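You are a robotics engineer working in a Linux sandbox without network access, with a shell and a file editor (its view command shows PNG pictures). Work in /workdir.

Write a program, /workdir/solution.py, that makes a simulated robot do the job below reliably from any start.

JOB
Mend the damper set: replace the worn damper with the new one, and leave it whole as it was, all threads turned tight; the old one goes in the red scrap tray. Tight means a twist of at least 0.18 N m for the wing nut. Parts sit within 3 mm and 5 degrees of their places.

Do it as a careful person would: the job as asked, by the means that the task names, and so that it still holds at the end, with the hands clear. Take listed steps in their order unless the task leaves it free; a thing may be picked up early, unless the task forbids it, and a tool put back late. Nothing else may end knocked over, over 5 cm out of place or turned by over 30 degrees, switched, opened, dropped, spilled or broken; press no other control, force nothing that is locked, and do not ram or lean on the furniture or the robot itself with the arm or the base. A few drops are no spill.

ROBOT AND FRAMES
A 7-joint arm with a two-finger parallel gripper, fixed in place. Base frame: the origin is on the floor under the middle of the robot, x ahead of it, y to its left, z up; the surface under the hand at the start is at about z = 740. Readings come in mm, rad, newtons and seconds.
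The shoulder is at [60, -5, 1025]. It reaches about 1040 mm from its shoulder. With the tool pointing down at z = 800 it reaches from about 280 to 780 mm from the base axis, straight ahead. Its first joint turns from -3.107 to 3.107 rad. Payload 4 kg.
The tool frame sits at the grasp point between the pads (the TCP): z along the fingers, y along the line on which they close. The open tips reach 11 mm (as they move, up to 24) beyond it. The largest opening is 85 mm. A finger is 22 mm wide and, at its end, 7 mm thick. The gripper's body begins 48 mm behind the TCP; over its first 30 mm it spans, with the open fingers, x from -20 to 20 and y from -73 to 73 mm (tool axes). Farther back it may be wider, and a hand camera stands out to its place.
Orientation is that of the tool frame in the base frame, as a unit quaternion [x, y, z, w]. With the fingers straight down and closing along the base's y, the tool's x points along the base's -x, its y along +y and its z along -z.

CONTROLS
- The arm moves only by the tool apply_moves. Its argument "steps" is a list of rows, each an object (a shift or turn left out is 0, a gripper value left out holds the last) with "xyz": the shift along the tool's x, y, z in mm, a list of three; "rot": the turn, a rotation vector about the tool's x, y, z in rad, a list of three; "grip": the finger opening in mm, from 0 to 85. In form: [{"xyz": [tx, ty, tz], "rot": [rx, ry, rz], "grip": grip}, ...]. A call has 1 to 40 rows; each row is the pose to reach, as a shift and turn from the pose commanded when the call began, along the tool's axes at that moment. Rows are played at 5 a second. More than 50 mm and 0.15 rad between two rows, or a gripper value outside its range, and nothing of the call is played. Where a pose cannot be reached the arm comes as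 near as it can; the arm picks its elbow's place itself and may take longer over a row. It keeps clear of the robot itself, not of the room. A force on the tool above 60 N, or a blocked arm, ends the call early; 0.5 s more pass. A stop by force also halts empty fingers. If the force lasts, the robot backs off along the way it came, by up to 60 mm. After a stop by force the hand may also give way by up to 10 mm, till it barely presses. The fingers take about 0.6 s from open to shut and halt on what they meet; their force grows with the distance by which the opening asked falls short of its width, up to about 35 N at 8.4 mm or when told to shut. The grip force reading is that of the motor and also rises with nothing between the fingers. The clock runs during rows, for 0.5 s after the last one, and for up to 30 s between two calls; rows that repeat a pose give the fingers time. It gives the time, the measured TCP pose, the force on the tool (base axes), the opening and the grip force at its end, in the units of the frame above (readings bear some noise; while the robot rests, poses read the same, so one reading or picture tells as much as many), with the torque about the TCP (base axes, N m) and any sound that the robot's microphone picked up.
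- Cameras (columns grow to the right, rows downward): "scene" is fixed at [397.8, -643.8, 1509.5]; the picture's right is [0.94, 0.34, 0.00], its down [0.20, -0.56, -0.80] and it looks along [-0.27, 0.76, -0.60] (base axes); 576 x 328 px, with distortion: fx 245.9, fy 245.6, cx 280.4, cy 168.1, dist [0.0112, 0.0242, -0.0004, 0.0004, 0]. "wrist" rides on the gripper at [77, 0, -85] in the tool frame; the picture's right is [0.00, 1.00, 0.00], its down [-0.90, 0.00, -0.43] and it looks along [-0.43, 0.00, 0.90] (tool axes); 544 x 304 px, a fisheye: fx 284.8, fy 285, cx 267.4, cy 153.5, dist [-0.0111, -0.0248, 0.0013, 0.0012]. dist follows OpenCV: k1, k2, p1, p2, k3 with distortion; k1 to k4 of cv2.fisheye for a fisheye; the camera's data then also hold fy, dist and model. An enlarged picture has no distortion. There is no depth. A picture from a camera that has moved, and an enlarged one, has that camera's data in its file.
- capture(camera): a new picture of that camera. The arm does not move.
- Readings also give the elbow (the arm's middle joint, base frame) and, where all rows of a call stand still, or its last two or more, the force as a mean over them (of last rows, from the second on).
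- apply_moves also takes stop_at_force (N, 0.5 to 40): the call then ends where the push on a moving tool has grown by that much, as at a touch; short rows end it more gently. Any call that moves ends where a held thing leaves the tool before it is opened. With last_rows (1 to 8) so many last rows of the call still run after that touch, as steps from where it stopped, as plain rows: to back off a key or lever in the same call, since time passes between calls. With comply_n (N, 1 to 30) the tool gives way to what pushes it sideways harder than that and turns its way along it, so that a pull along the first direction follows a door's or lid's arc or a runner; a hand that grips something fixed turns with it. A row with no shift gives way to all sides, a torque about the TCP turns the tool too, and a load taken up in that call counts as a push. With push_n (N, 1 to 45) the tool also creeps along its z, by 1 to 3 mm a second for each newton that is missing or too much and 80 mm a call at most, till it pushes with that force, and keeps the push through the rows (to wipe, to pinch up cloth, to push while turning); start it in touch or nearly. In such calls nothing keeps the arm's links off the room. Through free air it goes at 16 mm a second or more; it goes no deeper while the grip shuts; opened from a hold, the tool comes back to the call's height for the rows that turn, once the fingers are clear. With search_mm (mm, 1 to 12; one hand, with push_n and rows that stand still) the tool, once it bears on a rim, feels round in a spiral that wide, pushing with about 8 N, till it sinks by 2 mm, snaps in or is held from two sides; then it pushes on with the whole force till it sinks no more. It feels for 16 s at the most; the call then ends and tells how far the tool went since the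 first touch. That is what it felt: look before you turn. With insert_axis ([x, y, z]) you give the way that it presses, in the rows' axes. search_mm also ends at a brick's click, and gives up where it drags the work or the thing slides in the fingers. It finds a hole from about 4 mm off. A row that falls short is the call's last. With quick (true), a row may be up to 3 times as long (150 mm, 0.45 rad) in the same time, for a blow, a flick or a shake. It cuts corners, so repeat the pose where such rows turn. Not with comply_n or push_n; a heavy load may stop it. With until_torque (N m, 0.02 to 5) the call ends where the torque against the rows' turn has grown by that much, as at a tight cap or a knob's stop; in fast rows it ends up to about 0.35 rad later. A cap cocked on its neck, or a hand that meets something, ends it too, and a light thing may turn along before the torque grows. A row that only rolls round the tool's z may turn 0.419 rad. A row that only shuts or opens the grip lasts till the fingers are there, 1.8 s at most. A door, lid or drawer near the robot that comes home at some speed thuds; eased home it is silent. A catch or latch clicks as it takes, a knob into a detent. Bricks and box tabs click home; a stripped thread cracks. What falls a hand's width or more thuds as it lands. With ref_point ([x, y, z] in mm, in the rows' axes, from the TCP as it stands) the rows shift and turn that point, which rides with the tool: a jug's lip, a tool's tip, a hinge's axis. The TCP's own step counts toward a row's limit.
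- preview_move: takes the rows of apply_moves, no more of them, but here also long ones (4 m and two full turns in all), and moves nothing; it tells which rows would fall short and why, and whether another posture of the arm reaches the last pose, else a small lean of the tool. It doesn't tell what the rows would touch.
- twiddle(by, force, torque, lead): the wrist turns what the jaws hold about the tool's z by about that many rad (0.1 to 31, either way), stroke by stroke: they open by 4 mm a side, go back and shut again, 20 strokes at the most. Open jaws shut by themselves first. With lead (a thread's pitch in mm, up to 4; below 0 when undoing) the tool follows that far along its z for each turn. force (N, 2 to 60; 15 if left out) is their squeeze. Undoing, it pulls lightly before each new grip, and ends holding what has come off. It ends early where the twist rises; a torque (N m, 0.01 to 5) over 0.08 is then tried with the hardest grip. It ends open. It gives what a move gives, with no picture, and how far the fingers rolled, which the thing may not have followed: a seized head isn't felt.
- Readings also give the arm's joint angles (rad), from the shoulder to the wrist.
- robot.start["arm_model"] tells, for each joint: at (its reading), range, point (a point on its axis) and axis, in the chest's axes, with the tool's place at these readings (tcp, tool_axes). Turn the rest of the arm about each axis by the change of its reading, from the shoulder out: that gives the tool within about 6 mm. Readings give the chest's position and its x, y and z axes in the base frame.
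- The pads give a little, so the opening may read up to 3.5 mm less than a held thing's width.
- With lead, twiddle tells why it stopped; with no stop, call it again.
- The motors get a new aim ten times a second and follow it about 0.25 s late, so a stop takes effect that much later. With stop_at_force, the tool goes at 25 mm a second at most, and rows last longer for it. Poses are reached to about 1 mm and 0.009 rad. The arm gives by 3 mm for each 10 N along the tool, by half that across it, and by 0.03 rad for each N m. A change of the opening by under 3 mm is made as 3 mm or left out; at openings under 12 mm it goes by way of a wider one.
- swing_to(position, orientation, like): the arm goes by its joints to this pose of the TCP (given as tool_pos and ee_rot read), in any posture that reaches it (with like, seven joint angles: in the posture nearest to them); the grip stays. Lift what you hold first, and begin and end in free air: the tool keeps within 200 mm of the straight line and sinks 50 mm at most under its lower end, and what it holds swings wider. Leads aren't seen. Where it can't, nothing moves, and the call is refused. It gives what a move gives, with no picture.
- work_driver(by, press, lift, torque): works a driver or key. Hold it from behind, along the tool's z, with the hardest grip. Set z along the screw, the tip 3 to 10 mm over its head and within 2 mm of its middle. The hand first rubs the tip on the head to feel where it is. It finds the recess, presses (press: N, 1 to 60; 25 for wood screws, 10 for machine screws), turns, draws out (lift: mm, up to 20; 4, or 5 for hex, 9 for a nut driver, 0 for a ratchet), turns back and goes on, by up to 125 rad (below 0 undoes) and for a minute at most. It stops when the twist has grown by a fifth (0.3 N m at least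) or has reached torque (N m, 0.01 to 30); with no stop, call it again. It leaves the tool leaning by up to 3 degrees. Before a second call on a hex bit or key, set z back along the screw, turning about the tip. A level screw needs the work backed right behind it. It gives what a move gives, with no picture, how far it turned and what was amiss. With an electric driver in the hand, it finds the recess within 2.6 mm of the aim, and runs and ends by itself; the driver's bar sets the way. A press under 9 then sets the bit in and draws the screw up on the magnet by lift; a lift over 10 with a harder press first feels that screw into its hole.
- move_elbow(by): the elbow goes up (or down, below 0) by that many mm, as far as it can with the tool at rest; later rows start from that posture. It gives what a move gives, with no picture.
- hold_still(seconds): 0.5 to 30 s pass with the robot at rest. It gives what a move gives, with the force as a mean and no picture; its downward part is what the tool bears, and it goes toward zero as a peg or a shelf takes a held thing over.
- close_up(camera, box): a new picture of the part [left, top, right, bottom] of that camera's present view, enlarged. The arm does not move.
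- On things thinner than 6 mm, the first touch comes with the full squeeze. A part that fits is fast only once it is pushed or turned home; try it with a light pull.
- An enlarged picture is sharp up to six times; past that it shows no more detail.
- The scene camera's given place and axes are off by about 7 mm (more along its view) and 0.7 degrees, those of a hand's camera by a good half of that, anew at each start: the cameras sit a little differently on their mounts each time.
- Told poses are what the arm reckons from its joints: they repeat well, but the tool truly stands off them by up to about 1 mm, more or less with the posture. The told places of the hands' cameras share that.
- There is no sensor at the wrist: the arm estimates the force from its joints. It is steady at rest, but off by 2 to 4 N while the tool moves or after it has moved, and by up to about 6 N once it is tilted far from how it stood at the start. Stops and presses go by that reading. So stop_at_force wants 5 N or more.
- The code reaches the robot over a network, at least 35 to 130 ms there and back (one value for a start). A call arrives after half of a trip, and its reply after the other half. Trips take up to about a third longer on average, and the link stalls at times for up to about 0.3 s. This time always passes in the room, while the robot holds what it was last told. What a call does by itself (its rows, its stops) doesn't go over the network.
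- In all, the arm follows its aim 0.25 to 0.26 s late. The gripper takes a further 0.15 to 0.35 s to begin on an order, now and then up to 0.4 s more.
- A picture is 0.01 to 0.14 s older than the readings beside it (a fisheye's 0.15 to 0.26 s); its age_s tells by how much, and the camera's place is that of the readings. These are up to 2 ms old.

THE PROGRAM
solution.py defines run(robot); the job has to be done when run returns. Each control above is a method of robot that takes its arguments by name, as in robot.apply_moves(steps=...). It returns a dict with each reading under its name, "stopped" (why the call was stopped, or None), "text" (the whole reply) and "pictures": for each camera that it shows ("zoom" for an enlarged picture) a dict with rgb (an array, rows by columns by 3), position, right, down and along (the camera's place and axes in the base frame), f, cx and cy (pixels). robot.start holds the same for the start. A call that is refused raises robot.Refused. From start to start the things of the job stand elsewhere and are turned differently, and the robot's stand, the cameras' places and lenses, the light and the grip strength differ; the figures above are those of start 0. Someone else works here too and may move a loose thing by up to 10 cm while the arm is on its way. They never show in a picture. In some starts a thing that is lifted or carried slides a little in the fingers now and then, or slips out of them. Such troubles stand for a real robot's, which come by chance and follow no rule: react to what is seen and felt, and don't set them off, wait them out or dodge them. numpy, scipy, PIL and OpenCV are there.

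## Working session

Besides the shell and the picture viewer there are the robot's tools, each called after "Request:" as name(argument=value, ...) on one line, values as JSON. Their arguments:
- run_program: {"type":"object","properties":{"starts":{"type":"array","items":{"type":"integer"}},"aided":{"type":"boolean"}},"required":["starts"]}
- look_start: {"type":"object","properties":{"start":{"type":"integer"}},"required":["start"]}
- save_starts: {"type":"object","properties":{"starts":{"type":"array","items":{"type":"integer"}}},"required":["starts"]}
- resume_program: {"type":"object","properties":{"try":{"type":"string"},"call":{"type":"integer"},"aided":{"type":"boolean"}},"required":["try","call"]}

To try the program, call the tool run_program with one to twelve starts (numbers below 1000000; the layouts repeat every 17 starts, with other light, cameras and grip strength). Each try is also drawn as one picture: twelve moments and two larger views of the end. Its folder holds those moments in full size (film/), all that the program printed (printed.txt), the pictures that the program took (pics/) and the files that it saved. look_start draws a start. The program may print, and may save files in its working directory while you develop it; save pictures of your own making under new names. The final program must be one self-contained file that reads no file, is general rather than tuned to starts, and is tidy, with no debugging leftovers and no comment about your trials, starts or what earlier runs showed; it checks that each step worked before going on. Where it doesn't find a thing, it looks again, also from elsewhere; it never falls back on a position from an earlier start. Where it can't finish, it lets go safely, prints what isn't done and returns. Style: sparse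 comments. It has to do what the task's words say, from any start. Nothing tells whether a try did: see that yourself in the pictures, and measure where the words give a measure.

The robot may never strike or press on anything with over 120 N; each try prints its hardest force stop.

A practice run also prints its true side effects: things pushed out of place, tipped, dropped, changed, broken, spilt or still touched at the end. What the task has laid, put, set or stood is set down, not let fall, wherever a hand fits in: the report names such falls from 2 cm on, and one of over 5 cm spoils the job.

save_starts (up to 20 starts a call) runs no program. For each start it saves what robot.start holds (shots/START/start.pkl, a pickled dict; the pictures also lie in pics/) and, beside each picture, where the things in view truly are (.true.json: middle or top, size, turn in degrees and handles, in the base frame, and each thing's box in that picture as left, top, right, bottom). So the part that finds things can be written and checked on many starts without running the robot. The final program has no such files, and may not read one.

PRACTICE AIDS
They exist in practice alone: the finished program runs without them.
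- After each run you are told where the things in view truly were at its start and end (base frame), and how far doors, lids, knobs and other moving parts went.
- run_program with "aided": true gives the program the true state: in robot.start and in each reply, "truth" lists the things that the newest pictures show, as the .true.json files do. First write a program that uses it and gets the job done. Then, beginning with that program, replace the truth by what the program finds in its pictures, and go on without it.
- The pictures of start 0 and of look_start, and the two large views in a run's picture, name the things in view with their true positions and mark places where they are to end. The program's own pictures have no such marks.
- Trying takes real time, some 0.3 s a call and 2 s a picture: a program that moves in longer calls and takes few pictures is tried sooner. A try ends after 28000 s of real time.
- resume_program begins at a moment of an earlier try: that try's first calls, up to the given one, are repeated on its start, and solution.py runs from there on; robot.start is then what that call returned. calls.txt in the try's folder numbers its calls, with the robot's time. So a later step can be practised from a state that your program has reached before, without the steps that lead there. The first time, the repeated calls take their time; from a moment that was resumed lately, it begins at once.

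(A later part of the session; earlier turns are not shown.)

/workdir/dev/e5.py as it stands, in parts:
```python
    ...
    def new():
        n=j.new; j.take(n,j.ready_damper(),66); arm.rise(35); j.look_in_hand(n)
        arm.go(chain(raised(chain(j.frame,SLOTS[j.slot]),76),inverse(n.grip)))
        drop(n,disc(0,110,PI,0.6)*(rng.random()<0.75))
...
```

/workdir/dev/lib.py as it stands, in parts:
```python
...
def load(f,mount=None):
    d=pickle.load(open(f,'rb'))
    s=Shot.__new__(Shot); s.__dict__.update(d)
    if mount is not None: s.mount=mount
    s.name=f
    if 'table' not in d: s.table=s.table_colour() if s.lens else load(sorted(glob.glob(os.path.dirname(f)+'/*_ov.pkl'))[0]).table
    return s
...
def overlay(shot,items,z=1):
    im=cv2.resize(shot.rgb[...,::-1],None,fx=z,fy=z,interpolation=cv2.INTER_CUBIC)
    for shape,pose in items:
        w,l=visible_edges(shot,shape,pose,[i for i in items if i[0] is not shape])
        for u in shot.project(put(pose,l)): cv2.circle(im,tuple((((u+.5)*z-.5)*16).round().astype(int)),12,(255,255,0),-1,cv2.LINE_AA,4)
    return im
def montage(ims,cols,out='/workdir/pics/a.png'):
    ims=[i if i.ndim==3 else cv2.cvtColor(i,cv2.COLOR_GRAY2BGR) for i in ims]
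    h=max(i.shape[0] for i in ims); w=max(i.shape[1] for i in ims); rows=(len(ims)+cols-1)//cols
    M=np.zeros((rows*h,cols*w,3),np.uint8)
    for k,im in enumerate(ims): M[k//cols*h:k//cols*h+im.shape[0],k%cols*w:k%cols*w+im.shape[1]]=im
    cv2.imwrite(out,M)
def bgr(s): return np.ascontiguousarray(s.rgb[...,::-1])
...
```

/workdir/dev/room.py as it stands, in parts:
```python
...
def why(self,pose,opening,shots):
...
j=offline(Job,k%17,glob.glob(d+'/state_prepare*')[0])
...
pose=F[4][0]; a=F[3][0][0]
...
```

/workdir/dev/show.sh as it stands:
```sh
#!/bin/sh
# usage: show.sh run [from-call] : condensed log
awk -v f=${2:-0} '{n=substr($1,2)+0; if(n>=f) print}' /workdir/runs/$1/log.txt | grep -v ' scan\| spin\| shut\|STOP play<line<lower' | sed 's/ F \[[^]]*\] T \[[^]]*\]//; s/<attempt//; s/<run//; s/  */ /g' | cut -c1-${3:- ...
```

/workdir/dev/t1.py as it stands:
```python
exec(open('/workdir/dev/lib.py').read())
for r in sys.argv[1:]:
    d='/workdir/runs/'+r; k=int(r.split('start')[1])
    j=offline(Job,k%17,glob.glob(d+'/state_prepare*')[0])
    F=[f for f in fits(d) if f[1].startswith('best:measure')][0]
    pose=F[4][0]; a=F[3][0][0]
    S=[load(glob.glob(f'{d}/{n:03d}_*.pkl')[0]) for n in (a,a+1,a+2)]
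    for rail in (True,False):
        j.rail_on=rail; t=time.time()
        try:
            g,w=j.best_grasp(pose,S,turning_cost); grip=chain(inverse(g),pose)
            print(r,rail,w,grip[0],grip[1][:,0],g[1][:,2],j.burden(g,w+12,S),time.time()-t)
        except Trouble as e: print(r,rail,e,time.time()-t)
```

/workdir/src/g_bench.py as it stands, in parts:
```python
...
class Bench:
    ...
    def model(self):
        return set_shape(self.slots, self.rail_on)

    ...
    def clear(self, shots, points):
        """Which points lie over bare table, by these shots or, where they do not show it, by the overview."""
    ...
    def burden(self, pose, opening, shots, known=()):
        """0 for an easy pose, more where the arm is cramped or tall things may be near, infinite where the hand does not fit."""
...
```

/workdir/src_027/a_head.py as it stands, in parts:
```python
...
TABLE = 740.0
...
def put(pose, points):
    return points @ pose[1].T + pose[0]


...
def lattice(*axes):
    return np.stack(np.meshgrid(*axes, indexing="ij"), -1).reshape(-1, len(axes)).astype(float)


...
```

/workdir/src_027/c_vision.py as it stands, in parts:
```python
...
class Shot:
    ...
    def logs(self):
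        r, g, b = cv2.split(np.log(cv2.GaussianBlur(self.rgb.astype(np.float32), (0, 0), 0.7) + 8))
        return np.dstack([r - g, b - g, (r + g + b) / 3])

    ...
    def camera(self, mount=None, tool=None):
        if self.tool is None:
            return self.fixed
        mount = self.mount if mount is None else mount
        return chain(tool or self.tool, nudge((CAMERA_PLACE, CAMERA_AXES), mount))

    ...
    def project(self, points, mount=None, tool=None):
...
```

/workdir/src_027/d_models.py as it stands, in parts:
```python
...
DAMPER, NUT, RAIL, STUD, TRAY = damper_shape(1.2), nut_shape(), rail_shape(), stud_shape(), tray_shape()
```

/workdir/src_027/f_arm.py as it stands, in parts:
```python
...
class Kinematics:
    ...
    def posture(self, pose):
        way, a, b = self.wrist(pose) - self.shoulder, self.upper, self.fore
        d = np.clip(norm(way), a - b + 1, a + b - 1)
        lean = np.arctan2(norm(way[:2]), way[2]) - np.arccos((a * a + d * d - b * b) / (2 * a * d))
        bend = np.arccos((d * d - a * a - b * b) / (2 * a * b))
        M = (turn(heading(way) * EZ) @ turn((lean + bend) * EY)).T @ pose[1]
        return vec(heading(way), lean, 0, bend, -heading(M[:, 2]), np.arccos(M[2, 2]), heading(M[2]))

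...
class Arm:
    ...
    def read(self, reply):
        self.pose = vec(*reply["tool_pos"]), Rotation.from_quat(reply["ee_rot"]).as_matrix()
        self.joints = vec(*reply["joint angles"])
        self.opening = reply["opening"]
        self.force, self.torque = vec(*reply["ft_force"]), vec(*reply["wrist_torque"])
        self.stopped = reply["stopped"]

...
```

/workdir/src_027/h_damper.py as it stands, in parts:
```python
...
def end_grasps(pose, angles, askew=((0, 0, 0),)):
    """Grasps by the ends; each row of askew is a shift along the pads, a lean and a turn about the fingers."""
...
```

```bash
cd /workdir && grep -h DROP runs/028_*/log.txt | cut -d' ' -f3- ; for k in 10 14 16 6; do echo "== $k"; grep 'TROUBLE\|left the\|SOUND' runs/028_start$k/log.txt | cut -c1-150 | head -14; done
```

```text
DROP wing nut [   1.24 -119.6   136.45] -> [  -3.62 -212.14    5.55] 96.0 90
DROP wing nut [-19.29 145.88 137.15] -> [ 11.57 161.82   4.95] 51.0 121
DROP worn damper [  5.28 127.13 160.02] -> [-87.38 176.13  10.02] 130.0 90
DROP new damper [-60.94  -6.38 161.1 ] -> [-62.95 -11.02  69.8 ] -90.0 56
DROP damper rail [-26.13 -18.51 129.48] -> [-43.01 -32.1   87.76] -99.0 10
DROP wing nut [   2.47 -167.86  136.66] -> [   2.5  -167.72    7.76] 160.0 0
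DROP wing nut [-10.71 116.07 136.28] -> [-37.58 113.41  19.95] -8.0 90
DROP worn damper [  1.35  22.25 158.11] -> [ 1.06 17.22 89.91] -174.0 51
DROP new damper [  0.09 -10.44 159.8 ] -> [-47.05 -16.61  83.84] 131.0 90
DROP damper rail [-91.58 -87.43 130.47] -> [-61.32 -99.56  76.77] -175.0 171
DROP wing nut [ -21.97 -137.4   137.16] -> [ -44.96 -152.43    8.85] -29.0 62
DROP wing nut [ -8.29 129.68 136.84] -> [-28.61 237.51   9.81] 176.0 90
DROP worn damper [-79.08 103.08 159.68] -> [ -3.81 181.43  16.83] -91.0 102
DROP new damper [-58.68  16.89 161.34] -> [-57.41  13.62  61.83] -89.0 8
DROP damper rail [-25.29  16.12 130.07] -> [-41.3   48.56  92.83] -65.0 133
DROP wing nut [ -40.67 -129.71  136.36] -> [ -40.71 -129.9    21.56] -152.0 0
DROP wing nut [ -3.7  112.48 136.76] -> [-83.36 152.3    7.48] 4.0 0
DROP worn damper [-32.9  170.02 159.87] -> [ -5.39 314.81  36.68] 141.0 180
DROP new damper [  0.2  -10.16 160.34] -> [  0.4  -15.42  60.66] -135.0 1
DROP damper rail [-37.56 -34.64 129.94] -> [-37.15 -33.04  80.57] -135.0 0
DROP wing nut [ -18.15 -174.67  137.48] -> [ -18.84 -174.78    8.18] -108.0 0
DROP wing nut [ -2.29 183.01 136.48] -> [ -3.   182.18   8.29] 113.0 0
DROP worn damper [-86.04 138.66 160.36] -> [-91.96 196.39  16.45] 89.0 93
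DROP new damper [-44.34 -29.07 161.21] -> [-63.31  -4.7   83.32] -138.0 105
DROP damper rail [-120.93    8.    130.46] -> [-122.4    12.46    7.43] -89.0 0
DROP wing nut [ -64.75 -145.15  136.54] -> [ -38.04 -172.83    6.39] 62.0 90
DROP wing nut [ -6.   122.14 124.73] -> [-38.12 164.19   6.64] 128.0 121
DROP wing nut [ -27.68 -167.88  136.91] -> [ -27.41 -167.6     7.51] -117.0 0
DROP wing nut [ -4.29 159.66 136.61] -> [-57.88 150.45  10.25] 63.0 16
DROP worn damper [-22.57  38.37 158.98] -> [-53.14 -62.73  83.77] -23.0 90
DROP new damper [-64.65 -10.26 161.44] -> [-53.94  54.26  92.03] -88.0 119
DROP damper rail [-84.82   9.77 130.84] -> [-143.12    8.59    8.03] -98.0 90
DROP wing nut [ -10.78 -117.64  136.7 ] -> [ -55.27 -102.04   18.92] 75.0 121
DROP wing nut [ -6.91 141.14 135.51] -> [-31.37 151.87   5.82] 17.0 90
DROP worn damper [-10.24  46.22 158.75] -> [ 14.69 168.71  16.79] 90.0 78
DROP new damper [-50.58 -30.02 161.62] -> [-30.66  59.89  73.85] -175.0 90
DROP damper rail [-90.98 -20.45 129.58] -> [-61.95 -21.    80.9 ] -81.0 180
DROP wing nut [  -6.19 -119.63  137.28] -> [-108.81 -266.2     9.32] 18.0 0
DROP wing nut [ 10.24 153.56 119.84] -> [  9.37 152.19   9.04] 10.0 0
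DROP worn damper [-38.65  72.35 160.29] -> [-269.79  120.64   12.13] 163.0 90
DROP new damper [-210.     60.29    9.2 ] -> [-202.21   39.29   11.83] -150.0 90
DROP damper rail [-65.31   0.68 130.22] -> [-65.13   1.54  82.27] 179.0 0
== 10
[60 96s] TROUBLE best_grasp<ready_damper<attempt there is no room to take the damper
[79 129s] TROUBLE best_grasp<ready_damper<attempt there is no room to take the damper
[97 162s] TROUBLE best_grasp<ready_damper<attempt there is no room to take the damper
[116 197s] TROUBLE best_grasp<ready_damper<attempt there is no room to take the damper
== 14
[694 981s] TROUBLE ready_damper<attempt<run the new damper does not come to lie right
[695 982s] TROUBLE ready_damper<attempt<run the new damper does not come to lie right
[696 983s] TROUBLE ready_damper<attempt<run the new damper does not come to lie right
[697 984s] TROUBLE ready_damper<attempt<run the new damper does not come to lie right
== 16
[112 168s] TROUBLE swing<go<view the arm finds no way: it found no way there; nothing moved
[116 176s] TROUBLE swing<go<view the arm finds no way: it found no way there; nothing moved
[170 257s] TROUBLE swing<go<view the arm finds no way: it found no way there; nothing moved
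[174 264s] TROUBLE swing<go<view the arm finds no way: it found no way there; nothing moved
== 6
[72 114s] TROUBLE swing<go<reach_for the arm finds no way: it found no way there; nothing moved
[97 159s] TROUBLE reach_for<take<ready_damper the new damper is not where it was
[1041 1592s] TROUBLE ready_damper<new<safely the new damper does not come to lie right
```

```bash
cd /workdir && dev/show.sh 028_start16 39 190 | head -60; cat dev/room.py
```

```text
[44 66s] go view<survey<prepare p [ 355.6 249.1 1070.9] err [0.07 0.24 0.04] [ 0.17 0.13 -0.04] g 85.3 q [-0.83 -0.09 -1.67 1.86 0.29 0.98 -0.98] 
[50 74s] go view<survey<prepare p [ 353.4 559.2 1070.9] err [-0.42 0.34 0.04] [0.15 0.13 0.07] g 85.3 q [-1.85 -0.68 -3.04 0.89 0.35 1.41 -1.24] 
[52 75s] SAVED prepare
[52 75s] STEP ready_damper ()
[55 82s] go view<search<find_damper p [533.5 99.7 962.2] err [-0.04 -0.14 0.4 ] [-0.05 -0.31 -0.09] g 85.3 q [-2.78 -0.26 -2.96 1.95 0.07 0.52 -0.24] 
[60 90s] go view<look_round<measure_damper p [456.9 140.8 907.4] err [-0.08 0.16 0.17] [-0.05 -0.16 -0.23] g 85.3 q [-2.52 -0.46 -2.72 1.78 -0.16 0.95 -1.71] 
[65 99s] go view<look_round<measure_damper p [457.1 195.1 908.1] err [ 0.42 -0.25 0.87] [-0.11 -0.17 0.17] g 85.3 q [-2.49 -0.47 -2.75 1.75 -0.27 0.95 1.45] 
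[67 100s] fit best:measure_damper<find_damper<ready_damper DAMPER [18, 19] 0.65 [445.1 174.16 755.63] rv[ 39.4 -92.1 -72.1]
[70 108s] go view<measure_damper<find_damper p [421.8 167.7 906. ] err [ 0.55 -0.11 0.13] [-0.05 -0.34 -0.09] g 85.3 q [-1.92 -0.3 -2.33 2.26 -0.04 0.26 -0.44] 
[75 116s] go view<free_spot<ready_damper p [286.3 427.6 962.1] err [ 0.14 -0.88 -0.21] [-0.04 -0.4 -0.09] g 85.3 q [-1.6 -0.44 -2.76 1.69 0.28 0.91 -1.36] 
[77 117s] spot new damper [309.52 428.61 740. ] [-270. 120. 0.]
[82 125s] go reach_for<take<ready_damper p [445.4 176.3 794.4] err [ 0.58 -0.34 0.38] [-0.03 -0.11 -0.1 ] g 65.9 q [-2.29 -0.73 -2.65 1.82 -0.15 0.74 -0.52] 
[84 126s] fit reach_for<take<ready_damper DAMPER [22] 0.73 [445.29 174.73 755.8 ] rv[ 39.1 -91.6 -72.8] d [0.19 0.56 0.17] [ 0.45 0.5 -0.32]
[86 129s] lower reach_for<take<ready_damper left 0.0 p [445.7 177.1 769.4] err [ 0.67 -0.1 0.38] [-0.02 -0.16 -0.24] g 65.9 q [-2.3 -0.79 -2.66 1.83 -0.19 0.68 -0.51] 
[93 136s] fit look_in_hand<ready_damper DAMPER [23] 0.26 [ 1.69 -1.18 13.32] rv[-73.4 -80.1 78.8] d [ 0.8 -0.84 0.07] [ 1.04 0.05 -1.33]
[93 136s] fit best:look_in_hand<ready_damper DAMPER [23] 0.88 [ 4.3 -0.42 10.69] rv[-76.9 -80.4 71.9]
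[98 150s] go lay<ready_damper p [319.2 423.4 773.6] err [-0.34 -0.61 -0.47] [ 0.18 0.18 -0.25] g 55.4 q [-2.38 -1.14 -2.72 1.39 -1.05 1.55 2.79] 
[100 151s] fit look_in_hand<lay<ready_damper DAMPER [24] 0.86 [ 4.43 -0.45 10.42] rv[-77.5 -80. 72. ] d [ 0.13 -0.03 -0.27] [-0.41 -0.13 -0.32]
[104 157s] lower lay<ready_damper left 6.0 p [319.2 423.9 761.8] err [ 0. 0. -0.1] [ 0.01 0.05 -0.02] g 55.4 q [-2.37 -1.16 -2.71 1.36 -1.05 1.55 2.78] 
[106 159s] let go new damper [309.23 428.33 758.73] rv[117.6 63.2 29. ]
[112 168s] TROUBLE swing<go<view the arm finds no way: it found no way there; nothing moved
[116 176s] TROUBLE swing<go<view the arm finds no way: it found no way there; nothing moved
[120 183s] go view<search<find_damper p [280.1 428.1 891.6] err [ 0.41 -0.07 -0.22] [ 0.13 -0.06 0.18] g 85.0 q [-1.61 -0.54 -2.8 1.8 0.35 0.71 -1.5 ] 
[125 190s] go view<look_round<measure_damper p [302.2 450.6 879.6] err [0.56 0.46 0.06] [ 0.38 -0.17 0.09] g 85.0 q [-1.94 -0.62 -2.85 1.58 -0.25 0.93 0.76] 
[130 200s] go view<look_round<measure_damper p [302.1 418.9 879.2] err [ 0.28 0.38 -0.34] [ 0.11 -0.32 -0.15] g 85.0 q [-1.97 -0.62 -2.88 1.58 -0.13 1. -2.46] 
[132 201s] fit best:measure_damper<find_damper<ready_damper DAMPER [26, 27] 0.67 [307.65 430.44 753.68] rv[118.1 63.7 29.9]
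[135 208s] go view<measure_damper<find_damper p [268.1 431.2 905.5] err [ 0.45 0.06 -0.37] [ 0.17 0.13 -0.04] g 85.0 q [-1.68 -0.5 -2.98 1.8 0.51 0.79 -1.67] 
[142 225s] go reach_for<take<ready_damper p [311.2 428.6 789.2] err [ 0.71 0.15 -0.3 ] [ 0.08 -0.11 -0.12] g 65.9 q [-2.08 -0.82 -2.71 1.66 -0.79 0.96 2.26] 
[144 226s] fit reach_for<take<ready_damper DAMPER [29] 0.79 [307.79 430.33 753.67] rv[118.1 63.8 29.5] d [ 0.14 -0.11 -0.01] [-0.15 0.23 -0.06]
[146 229s] lower reach_for<take<ready_damper left 0.0 p [311.1 429.3 764.4] err [ 0.48 0.96 -0.1 ] [ 0.04 -0.22 -0.06] g 65.9 q [-2.04 -0.88 -2.63 1.66 -0.9 0.97 2.34] 
[153 236s] fit look_in_hand<ready_damper DAMPER [30] 0.55 [-0.38 0.49 10.96] rv[-54.2 -50.2 73.3] d [0.65 0.27 0.18] [ 0.57 -0.11 0.89]
[153 236s] fit best:look_in_hand<ready_damper DAMPER [30] 0.8 [2.01 0.09 7.79] rv[-58.8 -57.4 72.7]
[157 242s] go lay<ready_damper p [312.4 423.9 774.6] err [ 0.24 -0.18 -0.21] [0.06 0.35 0.28] g 54.4 q [-2.19 -0.8 -2.77 1.85 -1.11 0.83 2.33] 
[159 243s] fit look_in_hand<lay<ready_damper DAMPER [31] 0.8 [2.02 0.08 7.77] rv[-58.8 -57.5 72.7] d [ 0.01 -0.01 -0.01] [ 0.08 -0.07 0.09]
[163 248s] lower lay<ready_damper left 6.3 p [311.8 424.4 763.1] err [-0.5 -0.5 0. ] [-0.05 -0.1 -0.01] g 54.4 q [-2.09 -0.86 -2.61 1.85 -1.23 0.93 2.41] 
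[165 250s] let go new damper [309.19 429.14 757.05] rv[126.2 38.6 17.3]
[170 257s] TROUBLE swing<go<view the arm finds no way: it found no way there; nothing moved
[174 264s] TROUBLE swing<go<view the arm finds no way: it found no way there; nothing moved
exec(open('/workdir/dev/lib.py').read())
src=open('/workdir/dev/t1.py').read()
def why(self,pose,opening,shots):
    ease, wrist = self.arm.model.ease(pose), put(inverse(self.bench), self.arm.model.wrist(pose))
    local = hand_points(round(opening))
    points, margin = put(pose, local), 0.8 + 0.045 * (tip_reach(opening) - local[:, 2])
    height = points[:, 2] - TABLE
    unknown = (height < 110)
    inner = put(inverse(self.frame), points); B=self.bulk[0]
    g=(B.gap(inner)-margin).min()
    unknown &= B.gap(inner * [1, 1, 0] + EZ) > 8
    unknown[unknown] = ~self.clear(shots, points[unknown])
    return f'ease {ease:.2f} w {wrist[:2].round()} table {(height-margin+1).min():.1f} bulk {g:.1f} unk {unknown.sum()} low {height[unknown].min(initial=999):.0f} at {points[unknown][height[unknown].argmin()].round() if unknown.any() else None}'
run_,k=sys.argv[1],int(sys.argv[1].split('start')[1]); n=int(sys.argv[2]) if len(sys.argv)>2 else 0
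d='/workdir/runs/'+run_
j=offline(Job,k%17,glob.glob(d+'/state_prepare*')[0])
F=[f for f in fits(d) if f[1].startswith('best:measure')][n]
pose=F[4][0]; a=F[3][0][0]
S=[load(glob.glob(f'{d}/{n:03d}_*.pkl')[0]) for n in (a,a+1,a+2)]
print(pose[0],put(inverse(j.bench),pose[0]),pose[1])
for a in np.arange(-PI,PI,0.21):
    for g in list(end_grasps(pose,[a]))[::2]:
        c=turning_cost(g,chain(inverse(g),pose),54)
        if c<9: print(f'{a:.2f} {c:.1f}',f'tilt {np.degrees(np.arccos(-g[1][2,2])):.0f}',why(j,g,66,S))
for g in wire_grasps(pose): print('wire',f'{turning_cost(g,chain(inverse(g),pose),2.5):.1f}',why(j,g,14.5,S))
ims=[overlay(s,[(DAMPER,pose)]) for s in S]
cells=lattice(pose[0][0]+np.arange(-150,150,1.5),pose[0][1]+np.arange(-150,150,1.5),[TABLE+30])
m=j.clear(S,cells).reshape(200,200)[::-1,::-1]
ims.append(cv2.resize(np.uint8(m)*255,None,fx=2,fy=2,interpolation=0))
montage(ims,2)
```

```bash
cd /workdir && dev/show.sh 028_start14 39 170 | grep -v 'go view\|fit reach\|look_in_hand<lay' | head -48; echo; dev/show.sh 028_start6 52 190 | head -16
```

```text
[49 70s] SAVED prepare
[49 70s] STEP ready_damper ()
[63 94s] fit best:measure_damper<find_damper<ready_damper DAMPER [18, 19] 0.58 [ 448.86 -398.26 756.71] rv[ 33.4 105.7 107.7]
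[70 106s] spot new damper [509.14 -85.15 740. ] [-210. 90. 0.]
[78 120s] lower reach_for<take<ready_damper left 0.0 p [ 448. -397.7 771.4] err [-0.48 0.5 -0.11] [ 0.16 0.11 -0.17] g 66.1 q [-0.83 0.88 -0.05 1.44 0.05 0.82 1.71] 
[85 127s] fit look_in_hand<ready_damper DAMPER [23] 0.98 [-0.84 0.09 14.92] rv[-70.2 70.3 -67.9] d [-0.12 0.08 0.01] [-0.38 0.23 0.16]
[95 142s] lower lay<ready_damper left 6.4 p [516.9 -77.5 763.5] err [0.2 0. 0. ] [0.04 0.02 0.1 ] g 53.9 q [0.19 1.12 0.15 1.22 0.33 1.4 0.56] 
[97 144s] let go new damper [509.57 -85.33 753. ] rv[ 56.4 137.7 63. ]
[111 168s] fit best:measure_damper<find_damper<ready_damper DAMPER [26, 27] 0.73 [508.93 -85.87 753.96] rv[ 56.4 138. 62.8]
[121 185s] lower reach_for<take<ready_damper left 0.0 p [499.4 -95.4 763.1] err [-0.51 -0.37 -0.58] [ 0.16 -0.16 -0.26] g 66.5 q [-0.78 0.93 -0.02 2.08 -1.47 0.85 -0.17] 
[128 192s] fit look_in_hand<ready_damper DAMPER [30] 0.91 [ 0.04 0.11 14.53] rv[ 2.4 1.6 89.7] d [ 0.34 -0.61 -0.16] [ 0.53 2.27 -0.69]
[139 214s] lower lay<ready_damper left 8.2 p [507.2 -97.2 763.2] err [ 0.1 -0.2 0. ] [0. 0. 0.] g 53.9 q [-0.8 1.06 -0.17 1.58 -0.7 1.1 2.57] 
[141 216s] let go new damper [509.57 -86.19 754.09] rv[-126.4 12.1 -5.8]
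[152 237s] SWING go<view<search p [ 488.9 -65. 1014.5] err [ 0.23 0.31 -0.03] [ 0.03 0.04 -0.24] g 85.0 q [ 0.1 0.15 0.04 1.9 0.41 0.85 -1.09] 
[162 254s] fit best:measure_damper<find_damper<ready_damper DAMPER [33, 34] 0.57 [507.85 -93.06 747.05] rv[-88.5 8.7 -8.3]
[174 274s] lower reach_for<take<ready_damper left 0.0 p [508.2 -93.3 761.4] err [ 0.37 -0.29 -0.25] [-0.08 -0.02 -0.48] g 66.5 q [-0.29 0.76 -0.14 1.8 0.21 0.6 1.39] 
[181 281s] fit look_in_hand<ready_damper DAMPER [37] 0.94 [-0.08 -0.01 15.05] rv[70.7 71.2 67.6] d [ 0.02 0.28 -0.12] [ 0.03 0.18 -0.17]
[189 290s] lower lay<ready_damper left 6.8 p [509.8 -84.4 761.8] err [-0.5 0.2 0. ] [0. 0. 0.] g 53.9 q [-0.21 0.76 -0.07 1.79 0.14 0.62 1.22] 
[191 292s] let go new damper [509.61 -85.04 746.67] rv[-88.4 17.4 -17.7]
[206 316s] fit best:measure_damper<find_damper<ready_damper DAMPER [40, 41] 0.68 [509.84 -84.5 747.61] rv[-87.3 17.7 -17.4]
[218 337s] lower reach_for<take<ready_damper left 0.0 p [510.8 -84.8 761.6] err [ 0.59 -0.46 -0.02] [ 0.18 -0.06 -0.41] g 66.5 q [-0.37 0.78 -0.28 1.79 0.35 0.63 1.04] 
[225 343s] fit look_in_hand<ready_damper DAMPER [44] 0.94 [-0.18 -0.05 14.13] rv[71. 71.3 67.8] d [-0.38 -0.06 -0.03] [ 0.03 -0.06 -0.18]
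[233 351s] lower lay<ready_damper left 7.0 p [509.8 -85.2 761.5] err [0.2 0. 0. ] [-0.06 0.1 -0. ] g 53.9 q [-0.33 0.78 -0.26 1.79 0.38 0.64 1.01] 
[235 353s] let go new damper [509.38 -86.01 747.37] rv[-89. 17.6 -17.7]
[249 376s] fit best:measure_damper<find_damper<ready_damper DAMPER [47, 48] 0.63 [509.78 -86.01 747.5 ] rv[-87.1 17.8 -17.6]
[256 387s] spot new damper [509.14 -85.15 740. ] [-210. 90. 0.]
[264 400s] lower reach_for<take<ready_damper left 0.0 p [510. -85.3 761.4] err [ 0.27 0.55 -0.18] [ 0.06 -0.07 0.02] g 66.5 q [-0.34 0.77 -0.23 1.8 0.3 0.62 1.1 ] 
[271 406s] fit look_in_hand<ready_damper DAMPER [52] 0.96 [ 0.27 0.07 14.47] rv[70.5 71.2 67.7] d [-0.3 -0.07 0.51] [-0.3 0.17 -0.11]
[279 415s] lower lay<ready_damper left 6.9 p [508.7 -85.8 761.8] err [-0.4 0.3 0. ] [ 0.06 -0.1 0. ] g 53.9 q [-0.3 0.77 -0.2 1.78 0.28 0.64 1.1 ] 
[281 417s] let go new damper [508.59 -86.2 747.04] rv[-88.6 17.6 -17.6]
[296 441s] fit best:measure_damper<find_damper<ready_damper DAMPER [55, 56] 0.66 [508.88 -85.61 747.46] rv[-87.1 17.7 -17.6]
[303 452s] spot new damper [509.14 -85.15 740. ] [-210. 90. 0.]
[311 465s] lower reach_for<take<ready_damper left 0.0 p [508.4 -85.5 761.6] err [-0.43 0.11 0.04] [ 0.28 -0.08 -0.13] g 66.5 q [-0.39 0.78 -0.31 1.8 0.38 0.63 1.02] 
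[318 471s] fit look_in_hand<ready_damper DAMPER [60] 0.92 [ 0.09 0.06 13.8 ] rv[71.5 71.9 67.2] d [-0.09 -0.43 -0.13] [-0.2 1.47 0.2 ]
[326 480s] lower lay<ready_damper left 6.9 p [509.2 -84. 761.6] err [-0.3 0.1 0.1] [ 0.16 0.38 -0.01] g 53.9 q [-0.33 0.78 -0.27 1.78 0.41 0.67 0.97] 
[328 482s] let go new damper [508.72 -84.7 747.93] rv[-88.7 17.8 -17.4]
[342 505s] fit best:measure_damper<find_damper<ready_damper DAMPER [63, 64] 0.67 [508.74 -84.79 747.86] rv[-87. 17.6 -17.5]
[349 516s] spot new damper [509.14 -85.15 740. ] [-210. 90. 0.]
[357 528s] lower reach_for<take<ready_damper left 0.0 p [508.7 -85.2 760.6] err [-0.08 0.03 -1.46] [ 0.17 0.09 -0.01] g 66.5 q [-0.44 0.78 -0.32 1.81 0.29 0.59 1.14] 
[364 535s] fit look_in_hand<ready_damper DAMPER [68] 0.94 [ 0.46 0.5 15.02] rv[67.8 68.5 70.4] d [-0.19 0.3 0.52] [ 0.12 -0.34 0.63]
[373 544s] lower lay<ready_damper left 7.4 p [508.6 -85.6 762.7] err [0.2 0. 0. ] [0. 0. 0.] g 53.9 q [-0.4 0.77 -0.29 1.81 0.32 0.61 1.11] 
[375 546s] let go new damper [509.22 -85.28 747.3 ] rv[-89. 17.9 -17.3]
[392 574s] fit best:measure_damper<find_damper<ready_damper DAMPER [71, 72] 0.66 [508.93 -84.84 747.53] rv[-87.3 16.7 -16.5]
[398 584s] spot new damper [509.14 -85.15 740. ] [-210. 90. 0.]
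[406 596s] lower reach_for<take<ready_damper left 0.0 p [509.2 -85. 761.4] err [-0.28 -0.34 -0.2 ] [-0.01 -0.07 0.04] g 66.5 q [-0.26 0.76 -0.12 1.8 0.16 0.6 1.24] 
[412 602s] fit look_in_hand<ready_damper DAMPER [76] 0.94 [-0.18 -0.06 14.16] rv[70.7 70.8 68. ] d [-0.56 -0.01 -0.07] [-0.01 -0.07 -0.16]
[420 610s] lower lay<ready_damper left 7.3 p [509.7 -84.3 761.7] err [0.1 0.1 0. ] [0. 0. 0.16] g 53.9 q [-0.21 0.76 -0.07 1.8 0.15 0.61 1.21] 
[422 612s] let go new damper [509.28 -85.07 747.51] rv[-88.9 17.8 -17.5]

[62 93s] fit best:measure_damper<find_damper<ready_damper DAMPER [18, 19] 0.64 [ 67.65 -566.03 755.72] rv[ 25.4 -114.4 -112.2]
[69 106s] spot new damper [ 369.67 -371.15 740. ] [-210. 60. 0.]
[72 114s] TROUBLE swing<go<reach_for the arm finds no way: it found no way there; nothing moved
[84 137s] fit best:measure_damper<find_damper<ready_damper DAMPER [23, 24] 0.65 [ 67.49 -566.01 755.42] rv[ 25.5 -114.1 -112.5]
[91 150s] spot new damper [ 369.67 -371.15 740. ] [-210. 60. 0.]
[97 159s] fit reach_for<take<ready_damper DAMPER [27] 0.02 [ 67.07 -566.2 755.42] rv[ 25. -114.4 -112.9] d [-0.42 -0.19 -0. ] [-0. 0.01 -0.57]
[97 159s] TROUBLE reach_for<take<ready_damper the new damper is not where it was
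[112 182s] fit best:measure_damper<find_damper<ready_damper DAMPER [29, 30] 0.57 [ 113.04 -600.87 752.15] rv[ 25.5 -153. -75.3]
[120 195s] spot new damper [ 369.67 -371.15 740. ] [-210. 60. 0.]
[126 204s] fit reach_for<take<ready_damper DAMPER [33] 0.65 [ 113.03 -600.42 752.12] rv[ 24.9 -153.5 -73.3] d [-0.02 0.45 -0.03] [-1.44 0.43 -0.07]
[128 207s] lower reach_for<take<ready_damper left 0.0 p [ 111.8 -598.1 767.6] err [-0.18 -0.28 0.92] [0.37 0.22 0.27] g 66.0 q [-1.57 0.88 -0.09 1.47 0.02 0.62 0.26] 
[135 214s] fit look_in_hand<ready_damper DAMPER [34] 0.49 [ 0.41 0.24 15.1 ] rv[-49.5 -47.4 81.5] d [ 0.12 -0.58 -0.01] [-0.75 0.11 0.29]
[135 214s] fit best:look_in_hand<ready_damper DAMPER [34] 0.84 [ 0.69 0.09 14.53] rv[-45.5 -46.5 80.8]
[141 225s] fit look_in_hand<lay<ready_damper DAMPER [35] 0.88 [ 0.87 0. 14.4 ] rv[-45.3 -46.3 80.9] d [ 0.18 -0.09 -0.13] [-0.01 0.27 -0.02]
[145 231s] lower lay<ready_damper left 5.9 p [ 373.3 -371. 766.5] err [0. 0. 0.] [-0.11 0. 0.01] g 54.1 q [-0.55 0.87 0.42 1.58 -0.26 0.88 -2.11] 
[147 234s] let go new damper [ 370. -370.79 752.46] rv[98.2 98.1 44.9]
```

```bash
cd /workdir && cat > /tmp/t.py <<'E'
import sys
src=open('/workdir/dev/room.py').read()
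exec(src[:src.index('for a in np.arange')])
for g in end_grasps(pose, np.arange(-0.5, -0.75, -0.05)):
    if g[1][2,0]>0: print(f'tilt {np.degrees(np.arccos(-g[1][2,2])):.0f}',why(j,g,66,S),j.burden(g,66,S),j.burden(g,66,j.overview),j.arm.model.posture(g))
ims=[overlay(s,[(DAMPER,pose)]) for s in S]
cells=lattice(pose[0][0]+np.arange(-250,250,2.5),pose[0][1]+np.arange(-250,250,2.5),[TABLE+30])
m=j.clear(S,cells).reshape(200,200)[::-1,::-1]
ims.append(cv2.resize(np.uint8(m)*255,None,fx=2,fy=2,interpolation=0))
montage([cv2.resize(i,None,fx=500/max(i.shape),fy=500/max(i.shape)) for i in ims],4)
E
python /tmp/t.py 028_start14 4;  cp pics/a.png pics/b.png; python /tmp/t.py 028_start6 6 ; python dev/room.py 028_start10 0 | head -40;  python - <<'E'
import cv2,numpy as np
a=cv2.imread('/workdir/pics/a.png');b=cv2.imread('/workdir/pics/b.png')
a=cv2.resize(a,None,fx=0.8,fy=0.8)
W=max(a.shape[1],b.shape[1]); pad=lambda i:np.pad(i,((0,0),(0,W-i.shape[1]),(0,0)))
cv2.imwrite('/workdir/pics/a.png',np.vstack([pad(b),pad(a)]))
E
```

```text
[509.78 -86.01 747.5 ] [-208.94   89.84    7.5 ] [[ 0.92  0.    0.39]
 [-0.39  0.03  0.92]
 [-0.01 -1.    0.03]]
tilt 60 ease 0.32 w [-313.  346.] table 3.0 bulk 52.7 unk 9 low 11 at [540.  18. 751.] inf 0.0952480959198373 [ 0.29  1.22  0.    1.28  0.73  1.5  -2.66]
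tilt 60 ease 0.32 w [-314.  349.] table 3.0 bulk 54.0 unk 10 low 11 at [541.  21. 751.] inf 0.0875360323815918 [ 0.3   1.22  0.    1.27  0.73  1.5  -2.65]
tilt 57 ease 0.33 w [-310.  339.] table 3.1 bulk 52.2 unk 9 low 17 at [540.  18. 757.] inf 0.07247640444912318 [ 0.28  1.18  0.    1.32  0.71  1.45 -2.65]
tilt 57 ease 0.33 w [-311.  342.] table 3.1 bulk 53.4 unk 9 low 17 at [542.  21. 757.] inf 0.06585513794202191 [ 0.29  1.19  0.    1.31  0.71  1.45 -2.65]
tilt 54 ease 0.34 w [-306.  330.] table 3.2 bulk 51.6 unk 10 low 22 at [540.  18. 762.] inf 0.044176755429065406 [ 0.27  1.15  0.    1.35  0.7   1.4  -2.64]
tilt 51 ease 0.35 w [-302.  321.] table 3.3 bulk 51.0 unk 9 low 28 at [540.  17. 768.] inf 0.010070596041148794 [ 0.26  1.12  0.    1.39  0.68  1.35 -2.63]
tilt 48 ease 0.36 w [-298.  312.] table 3.5 bulk 50.4 unk 9 low 33 at [540.  17. 773.] inf 0.0 [ 0.24  1.08  0.    1.42  0.67  1.3  -2.61]
[ 362.15 -376.16  745.97] [-205.03   52.46    5.97] [[ 0.44  0.02  0.9 ]
 [-0.9   0.02  0.44]
 [-0.01 -1.    0.02]]
tilt 60 ease 0.38 w [-325.  302.] table 3.0 bulk 51.4 unk 7 low 20 at [ 459. -342.  760.] inf 0.0 [-0.43  1.26  0.    1.16  0.73  1.55 -2.6 ]
tilt 57 ease 0.38 w [-321.  295.] table 3.1 bulk 50.8 unk 6 low 26 at [ 459. -342.  766.] inf 0.0 [-0.44  1.23  0.    1.2   0.72  1.51 -2.59]
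tilt 54 ease 0.39 w [-317.  287.] table 3.2 bulk 50.1 unk 5 low 31 at [ 458. -342.  771.] inf 0.0 [-0.46  1.19  0.    1.24  0.7   1.46 -2.58]
tilt 51 ease 0.40 w [-313.  278.] table 3.3 bulk 49.5 unk 6 low 36 at [ 457. -343.  776.] inf 0.0 [-0.47  1.16  0.    1.27  0.68  1.41 -2.58]
tilt 48 ease 0.41 w [-308.  269.] table 3.4 bulk 48.8 unk 7 low 41 at [ 457. -343.  781.] inf 0.0 [-0.48  1.12  0.    1.3   0.66  1.36 -2.56]
[674.29 -73.83 756.89] [  -5.65 -234.02   16.89] [[ 0.95  0.   -0.3 ]
 [-0.3   0.01 -0.95]
 [-0.    1.    0.01]]
1.27 1.7 tilt 17 ease 0.76 w [ -33. -323.] table 7.9 bulk 42.0 unk 134 low 8 at [640. -72. 748.]
1.48 1.4 tilt 5 ease 0.77 w [ -13. -260.] table 9.9 bulk 15.7 unk 123 low 10 at [639. -74. 750.]
1.48 1.4 tilt 5 ease 0.77 w [ -13. -260.] table 9.9 bulk 49.9 unk 131 low 10 at [639. -74. 750.]
1.69 1.3 tilt 7 ease 0.85 w [   7. -196.] table 9.5 bulk -6.8 unk 125 low 9 at [645. -54. 749.]
1.69 1.3 tilt 7 ease 0.85 w [   7. -196.] table 9.5 bulk 25.4 unk 127 low 9 at [645. -54. 749.]
1.90 1.3 tilt 19 ease 0.77 w [  26. -134.] table 7.6 bulk -13.4 unk 117 low 8 at [645. -56. 748.]
1.90 1.3 tilt 19 ease 0.77 w [  26. -134.] table 7.6 bulk 2.6 unk 117 low 8 at [645. -56. 748.]
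2.11 1.3 tilt 31 ease 0.60 w [ 45. -76.] table 6.1 bulk -22.4 unk 104 low 6 at [644. -58. 746.]
2.11 1.3 tilt 31 ease 0.60 w [ 45. -76.] table 6.1 bulk -7.2 unk 104 low 6 at [644. -58. 746.]
2.32 1.4 tilt 43 ease 0.36 w [ 61. -25.] table 5.0 bulk -23.6 unk 92 low 5 at [643. -60. 745.]
2.32 1.4 tilt 43 ease 0.36 w [ 61. -25.] table 5.0 bulk -12.7 unk 92 low 5 at [643. -60. 745.]
2.53 1.6 tilt 55 ease 0.10 w [74. 17.] table -7.3 bulk -42.9 unk 82 low 4 at [643. -63. 744.]
2.53 1.6 tilt 55 ease 0.10 w [74. 17.] table 4.5 bulk -22.0 unk 80 low 4 at [643. -63. 744.]
wire 2.6 ease 0.74 w [ -21. -283.] table 0.2 bulk 28.9 unk 62 low 35 at [646. -41. 775.]
wire 3.7 ease 0.70 w [ 37. -99.] table 0.2 bulk -16.1 unk 4 low 74 at [692. -18. 814.]
wire 3.0 ease 0.81 w [   8. -191.] table 0.2 bulk -2.1 unk 21 low 38 at [648. -33. 778.]
wire 3.0 ease 0.81 w [   8. -191.] table 0.2 bulk -7.3 unk 31 low 38 at [648. -33. 778.]
wire 3.7 ease 0.70 w [ 37. -99.] table 0.2 bulk -13.1 unk 4 low 74 at [692. -18. 814.]
wire 2.6 ease 0.74 w [ -21. -283.] table 0.2 bulk 2.8 unk 45 low 35 at [646. -41. 775.]
wire 2.4 ease 0.75 w [ -24. -291.] table 0.2 bulk 36.5 unk 82 low 28 at [666. -50. 768.]
wire 3.3 ease 0.73 w [  35. -106.] table 0.2 bulk -16.1 unk 4 low 74 at [689. -26. 814.]
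wire 2.7 ease 0.81 w [   5. -199.] table 0.2 bulk 4.6 unk 35 low 38 at [646. -41. 778.]
wire 2.7 ease 0.81 w [   5. -199.] table 0.2 bulk -6.2 unk 40 low 38 at [646. -41. 778.]
wire 3.3 ease 0.73 w [  35. -106.] table 0.2 bulk -15.0 unk 4 low 74 at [689. -26. 814.]
wire 2.4 ease 0.75 w [ -24. -291.] table 0.2 bulk 10.4 unk 59 low 28 at [694. -59. 768.]
```

View /workdir/pics/a.png

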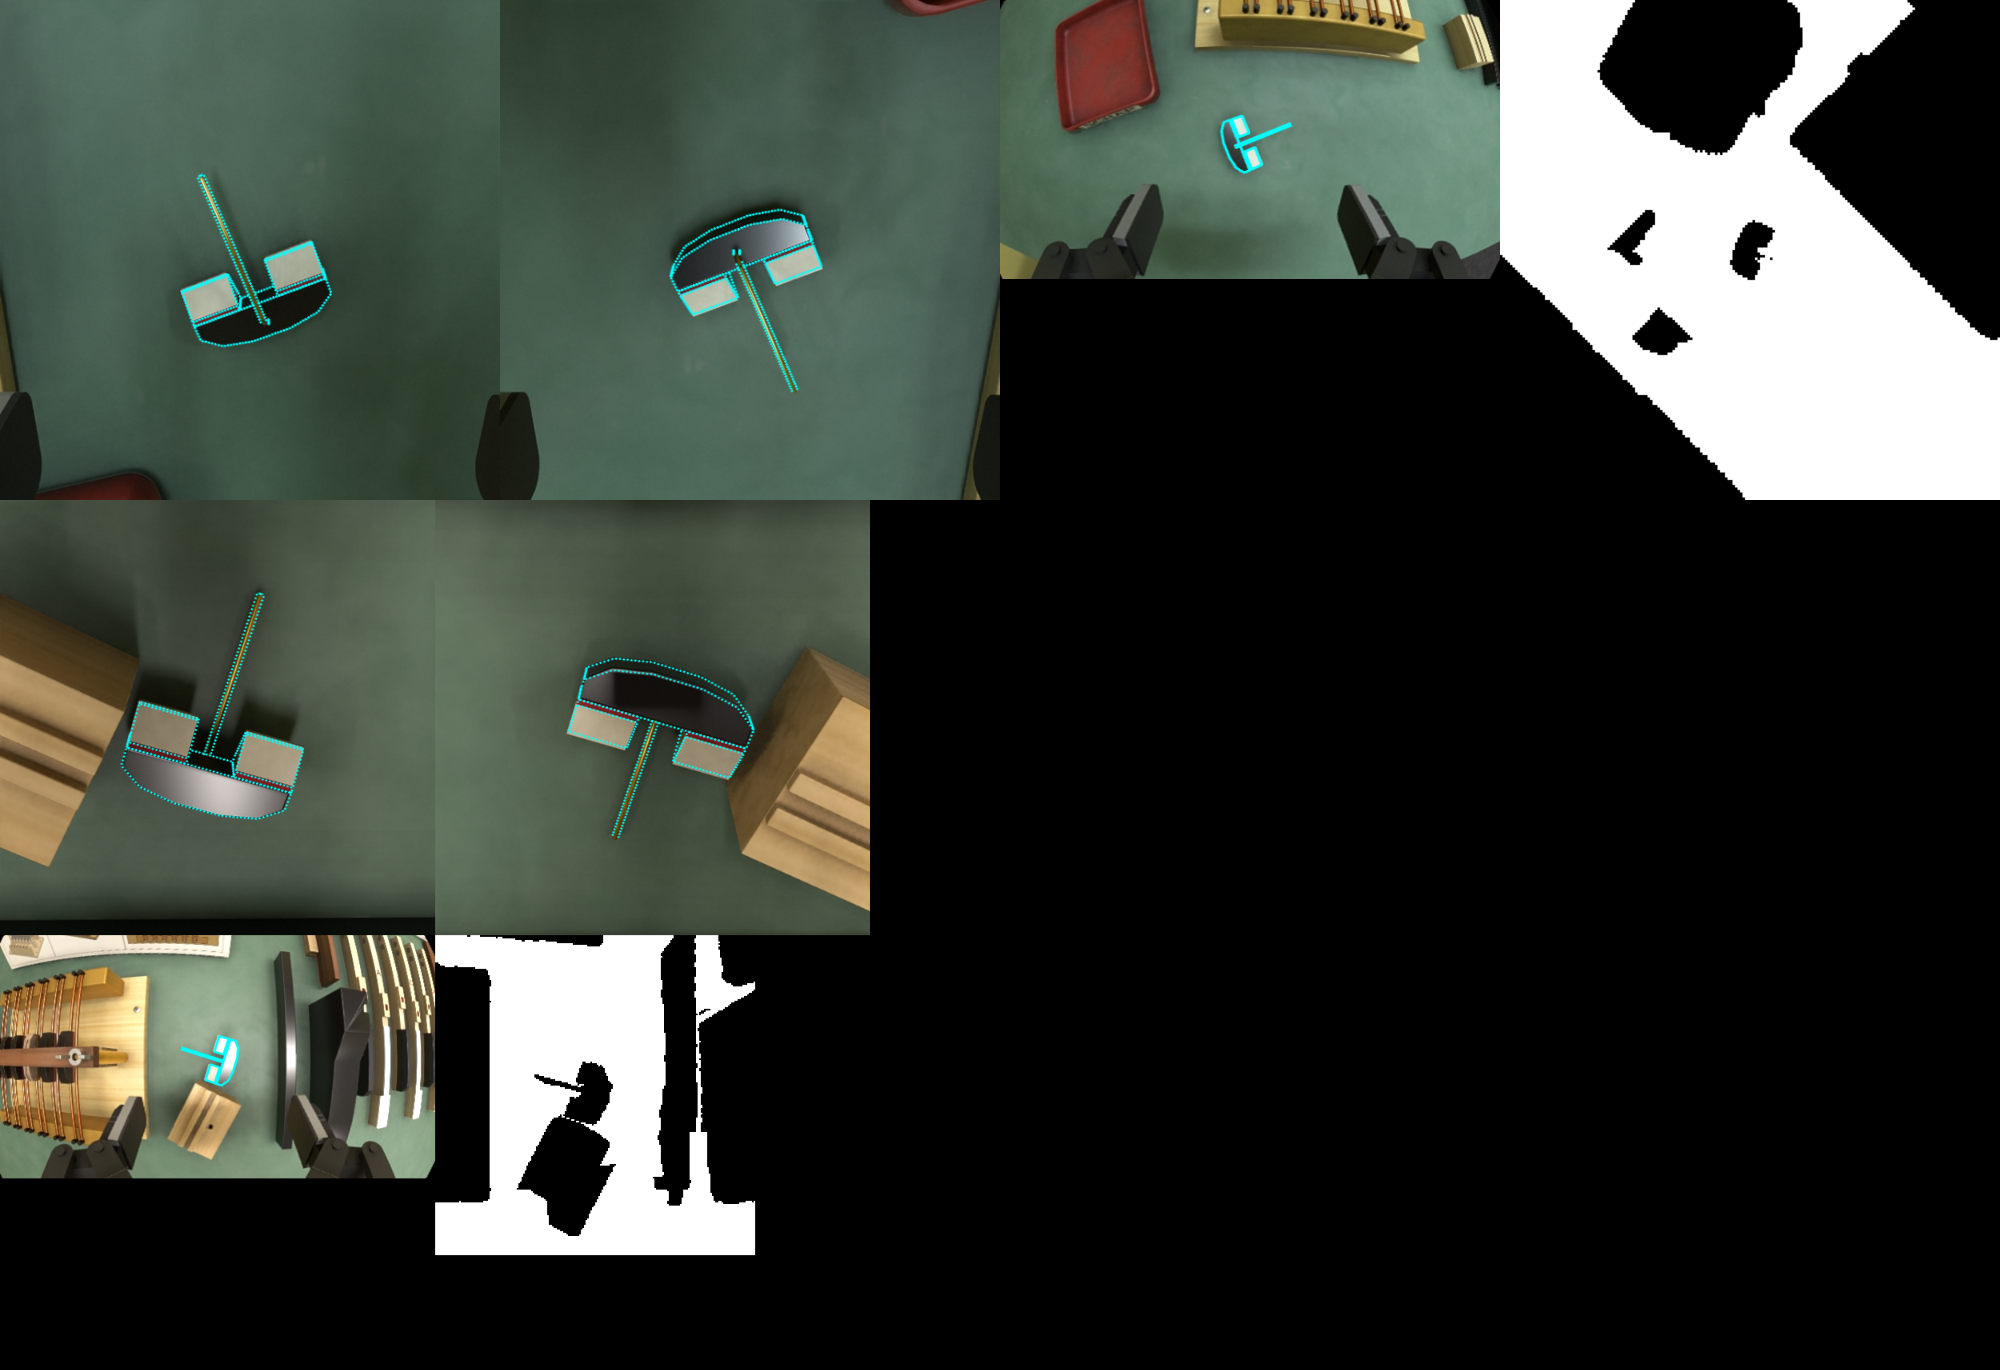

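```bash
cd /workdir && cat > dev/ds.py <<'E'
exec(open('/workdir/dev/lib.py').read())
def shot(d,n): return load(glob.glob(f'{d}/{n:03d}_*.pkl')[0])
def case(k,tag):
    d=f'/workdir/runs/028_start{k}'
    D=pickle.load(open(f'{d}/data_{tag}.pickle','rb'))
    g=lambda ns:[load(glob.glob(f'{d}/{n:03d}_*.pkl')[0],D['mount']) for n in ns]
    D['now'],D['before']=g(D['now']),g(D['before'])
    for p in D['parts']: p['shots']=g(p['shots'])
    return D
def changes(old,new):
    points=put(new.camera(),lattice([-150,0,150],[-100,0,100],[330]))
    M=cv2.estimateAffine2D(new.project(points),old.project(points))[0]
    was=cv2.warpAffine(old.logs,M,new.logs.shape[1::-1],flags=cv2.INTER_LINEAR|cv2.WARP_INVERSE_MAP,borderMode=cv2.BORDER_REPLICATE)
    k=cv2.getStructuringElement(cv2.MORPH_CROSS,(3,3))
    low,high=(cv2.erode(was,k)+was)/2,(cv2.dilate(was,k)+was)/2
    return new.logs-np.clip(new.logs,low,high),M
E
cat > /tmp/t.py <<'E'
exec(open('/workdir/dev/ds.py').read())
D=case(3,'rail')
ims=[]
for o,n in list(zip(D['before'],D['now'])):
    d,M=changes(o,n); print(M.ravel(), np.percentile(abs(d).reshape(-1,3),[50,80,90],axis=0).ravel())
    ims+=[bgr(n),np.uint8(np.clip(128+d*[600,600,200],0,255))]
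montage(ims[:12]+ims[12:14],4)
E
python /tmp/t.py
```

```text
[ 1.   -0.    1.33  0.    1.    0.03] [0.   0.01 0.01 0.02 0.03 0.05 0.06 0.08 0.2 ]
[ 1.   -0.    0.72  0.    1.   -0.83] [0.   0.   0.05 0.01 0.02 0.07 0.06 0.06 0.17]
[ 1.    0.    1.3  -0.    1.   -0.49] [0.   0.01 0.09 0.02 0.02 0.12 0.06 0.06 0.21]
[ 1.   -0.   -0.45  0.    1.   -1.82] [0.   0.01 0.02 0.02 0.03 0.07 0.06 0.11 0.28]
[ 1.    0.01  0.3  -0.01  1.    2.21] [0.   0.   0.06 0.02 0.03 0.09 0.06 0.07 0.2 ]
[ 1.   -0.    0.61  0.    1.   -0.63] [0.   0.   0.01 0.01 0.01 0.03 0.02 0.02 0.04]
[ 1.   -0.    0.99  0.    1.   -0.76] [0.   0.   0.02 0.01 0.01 0.04 0.02 0.03 0.07]
[ 1.   -0.    0.41  0.    1.   -2.42] [0.   0.01 0.03 0.01 0.02 0.05 0.02 0.03 0.09]
```

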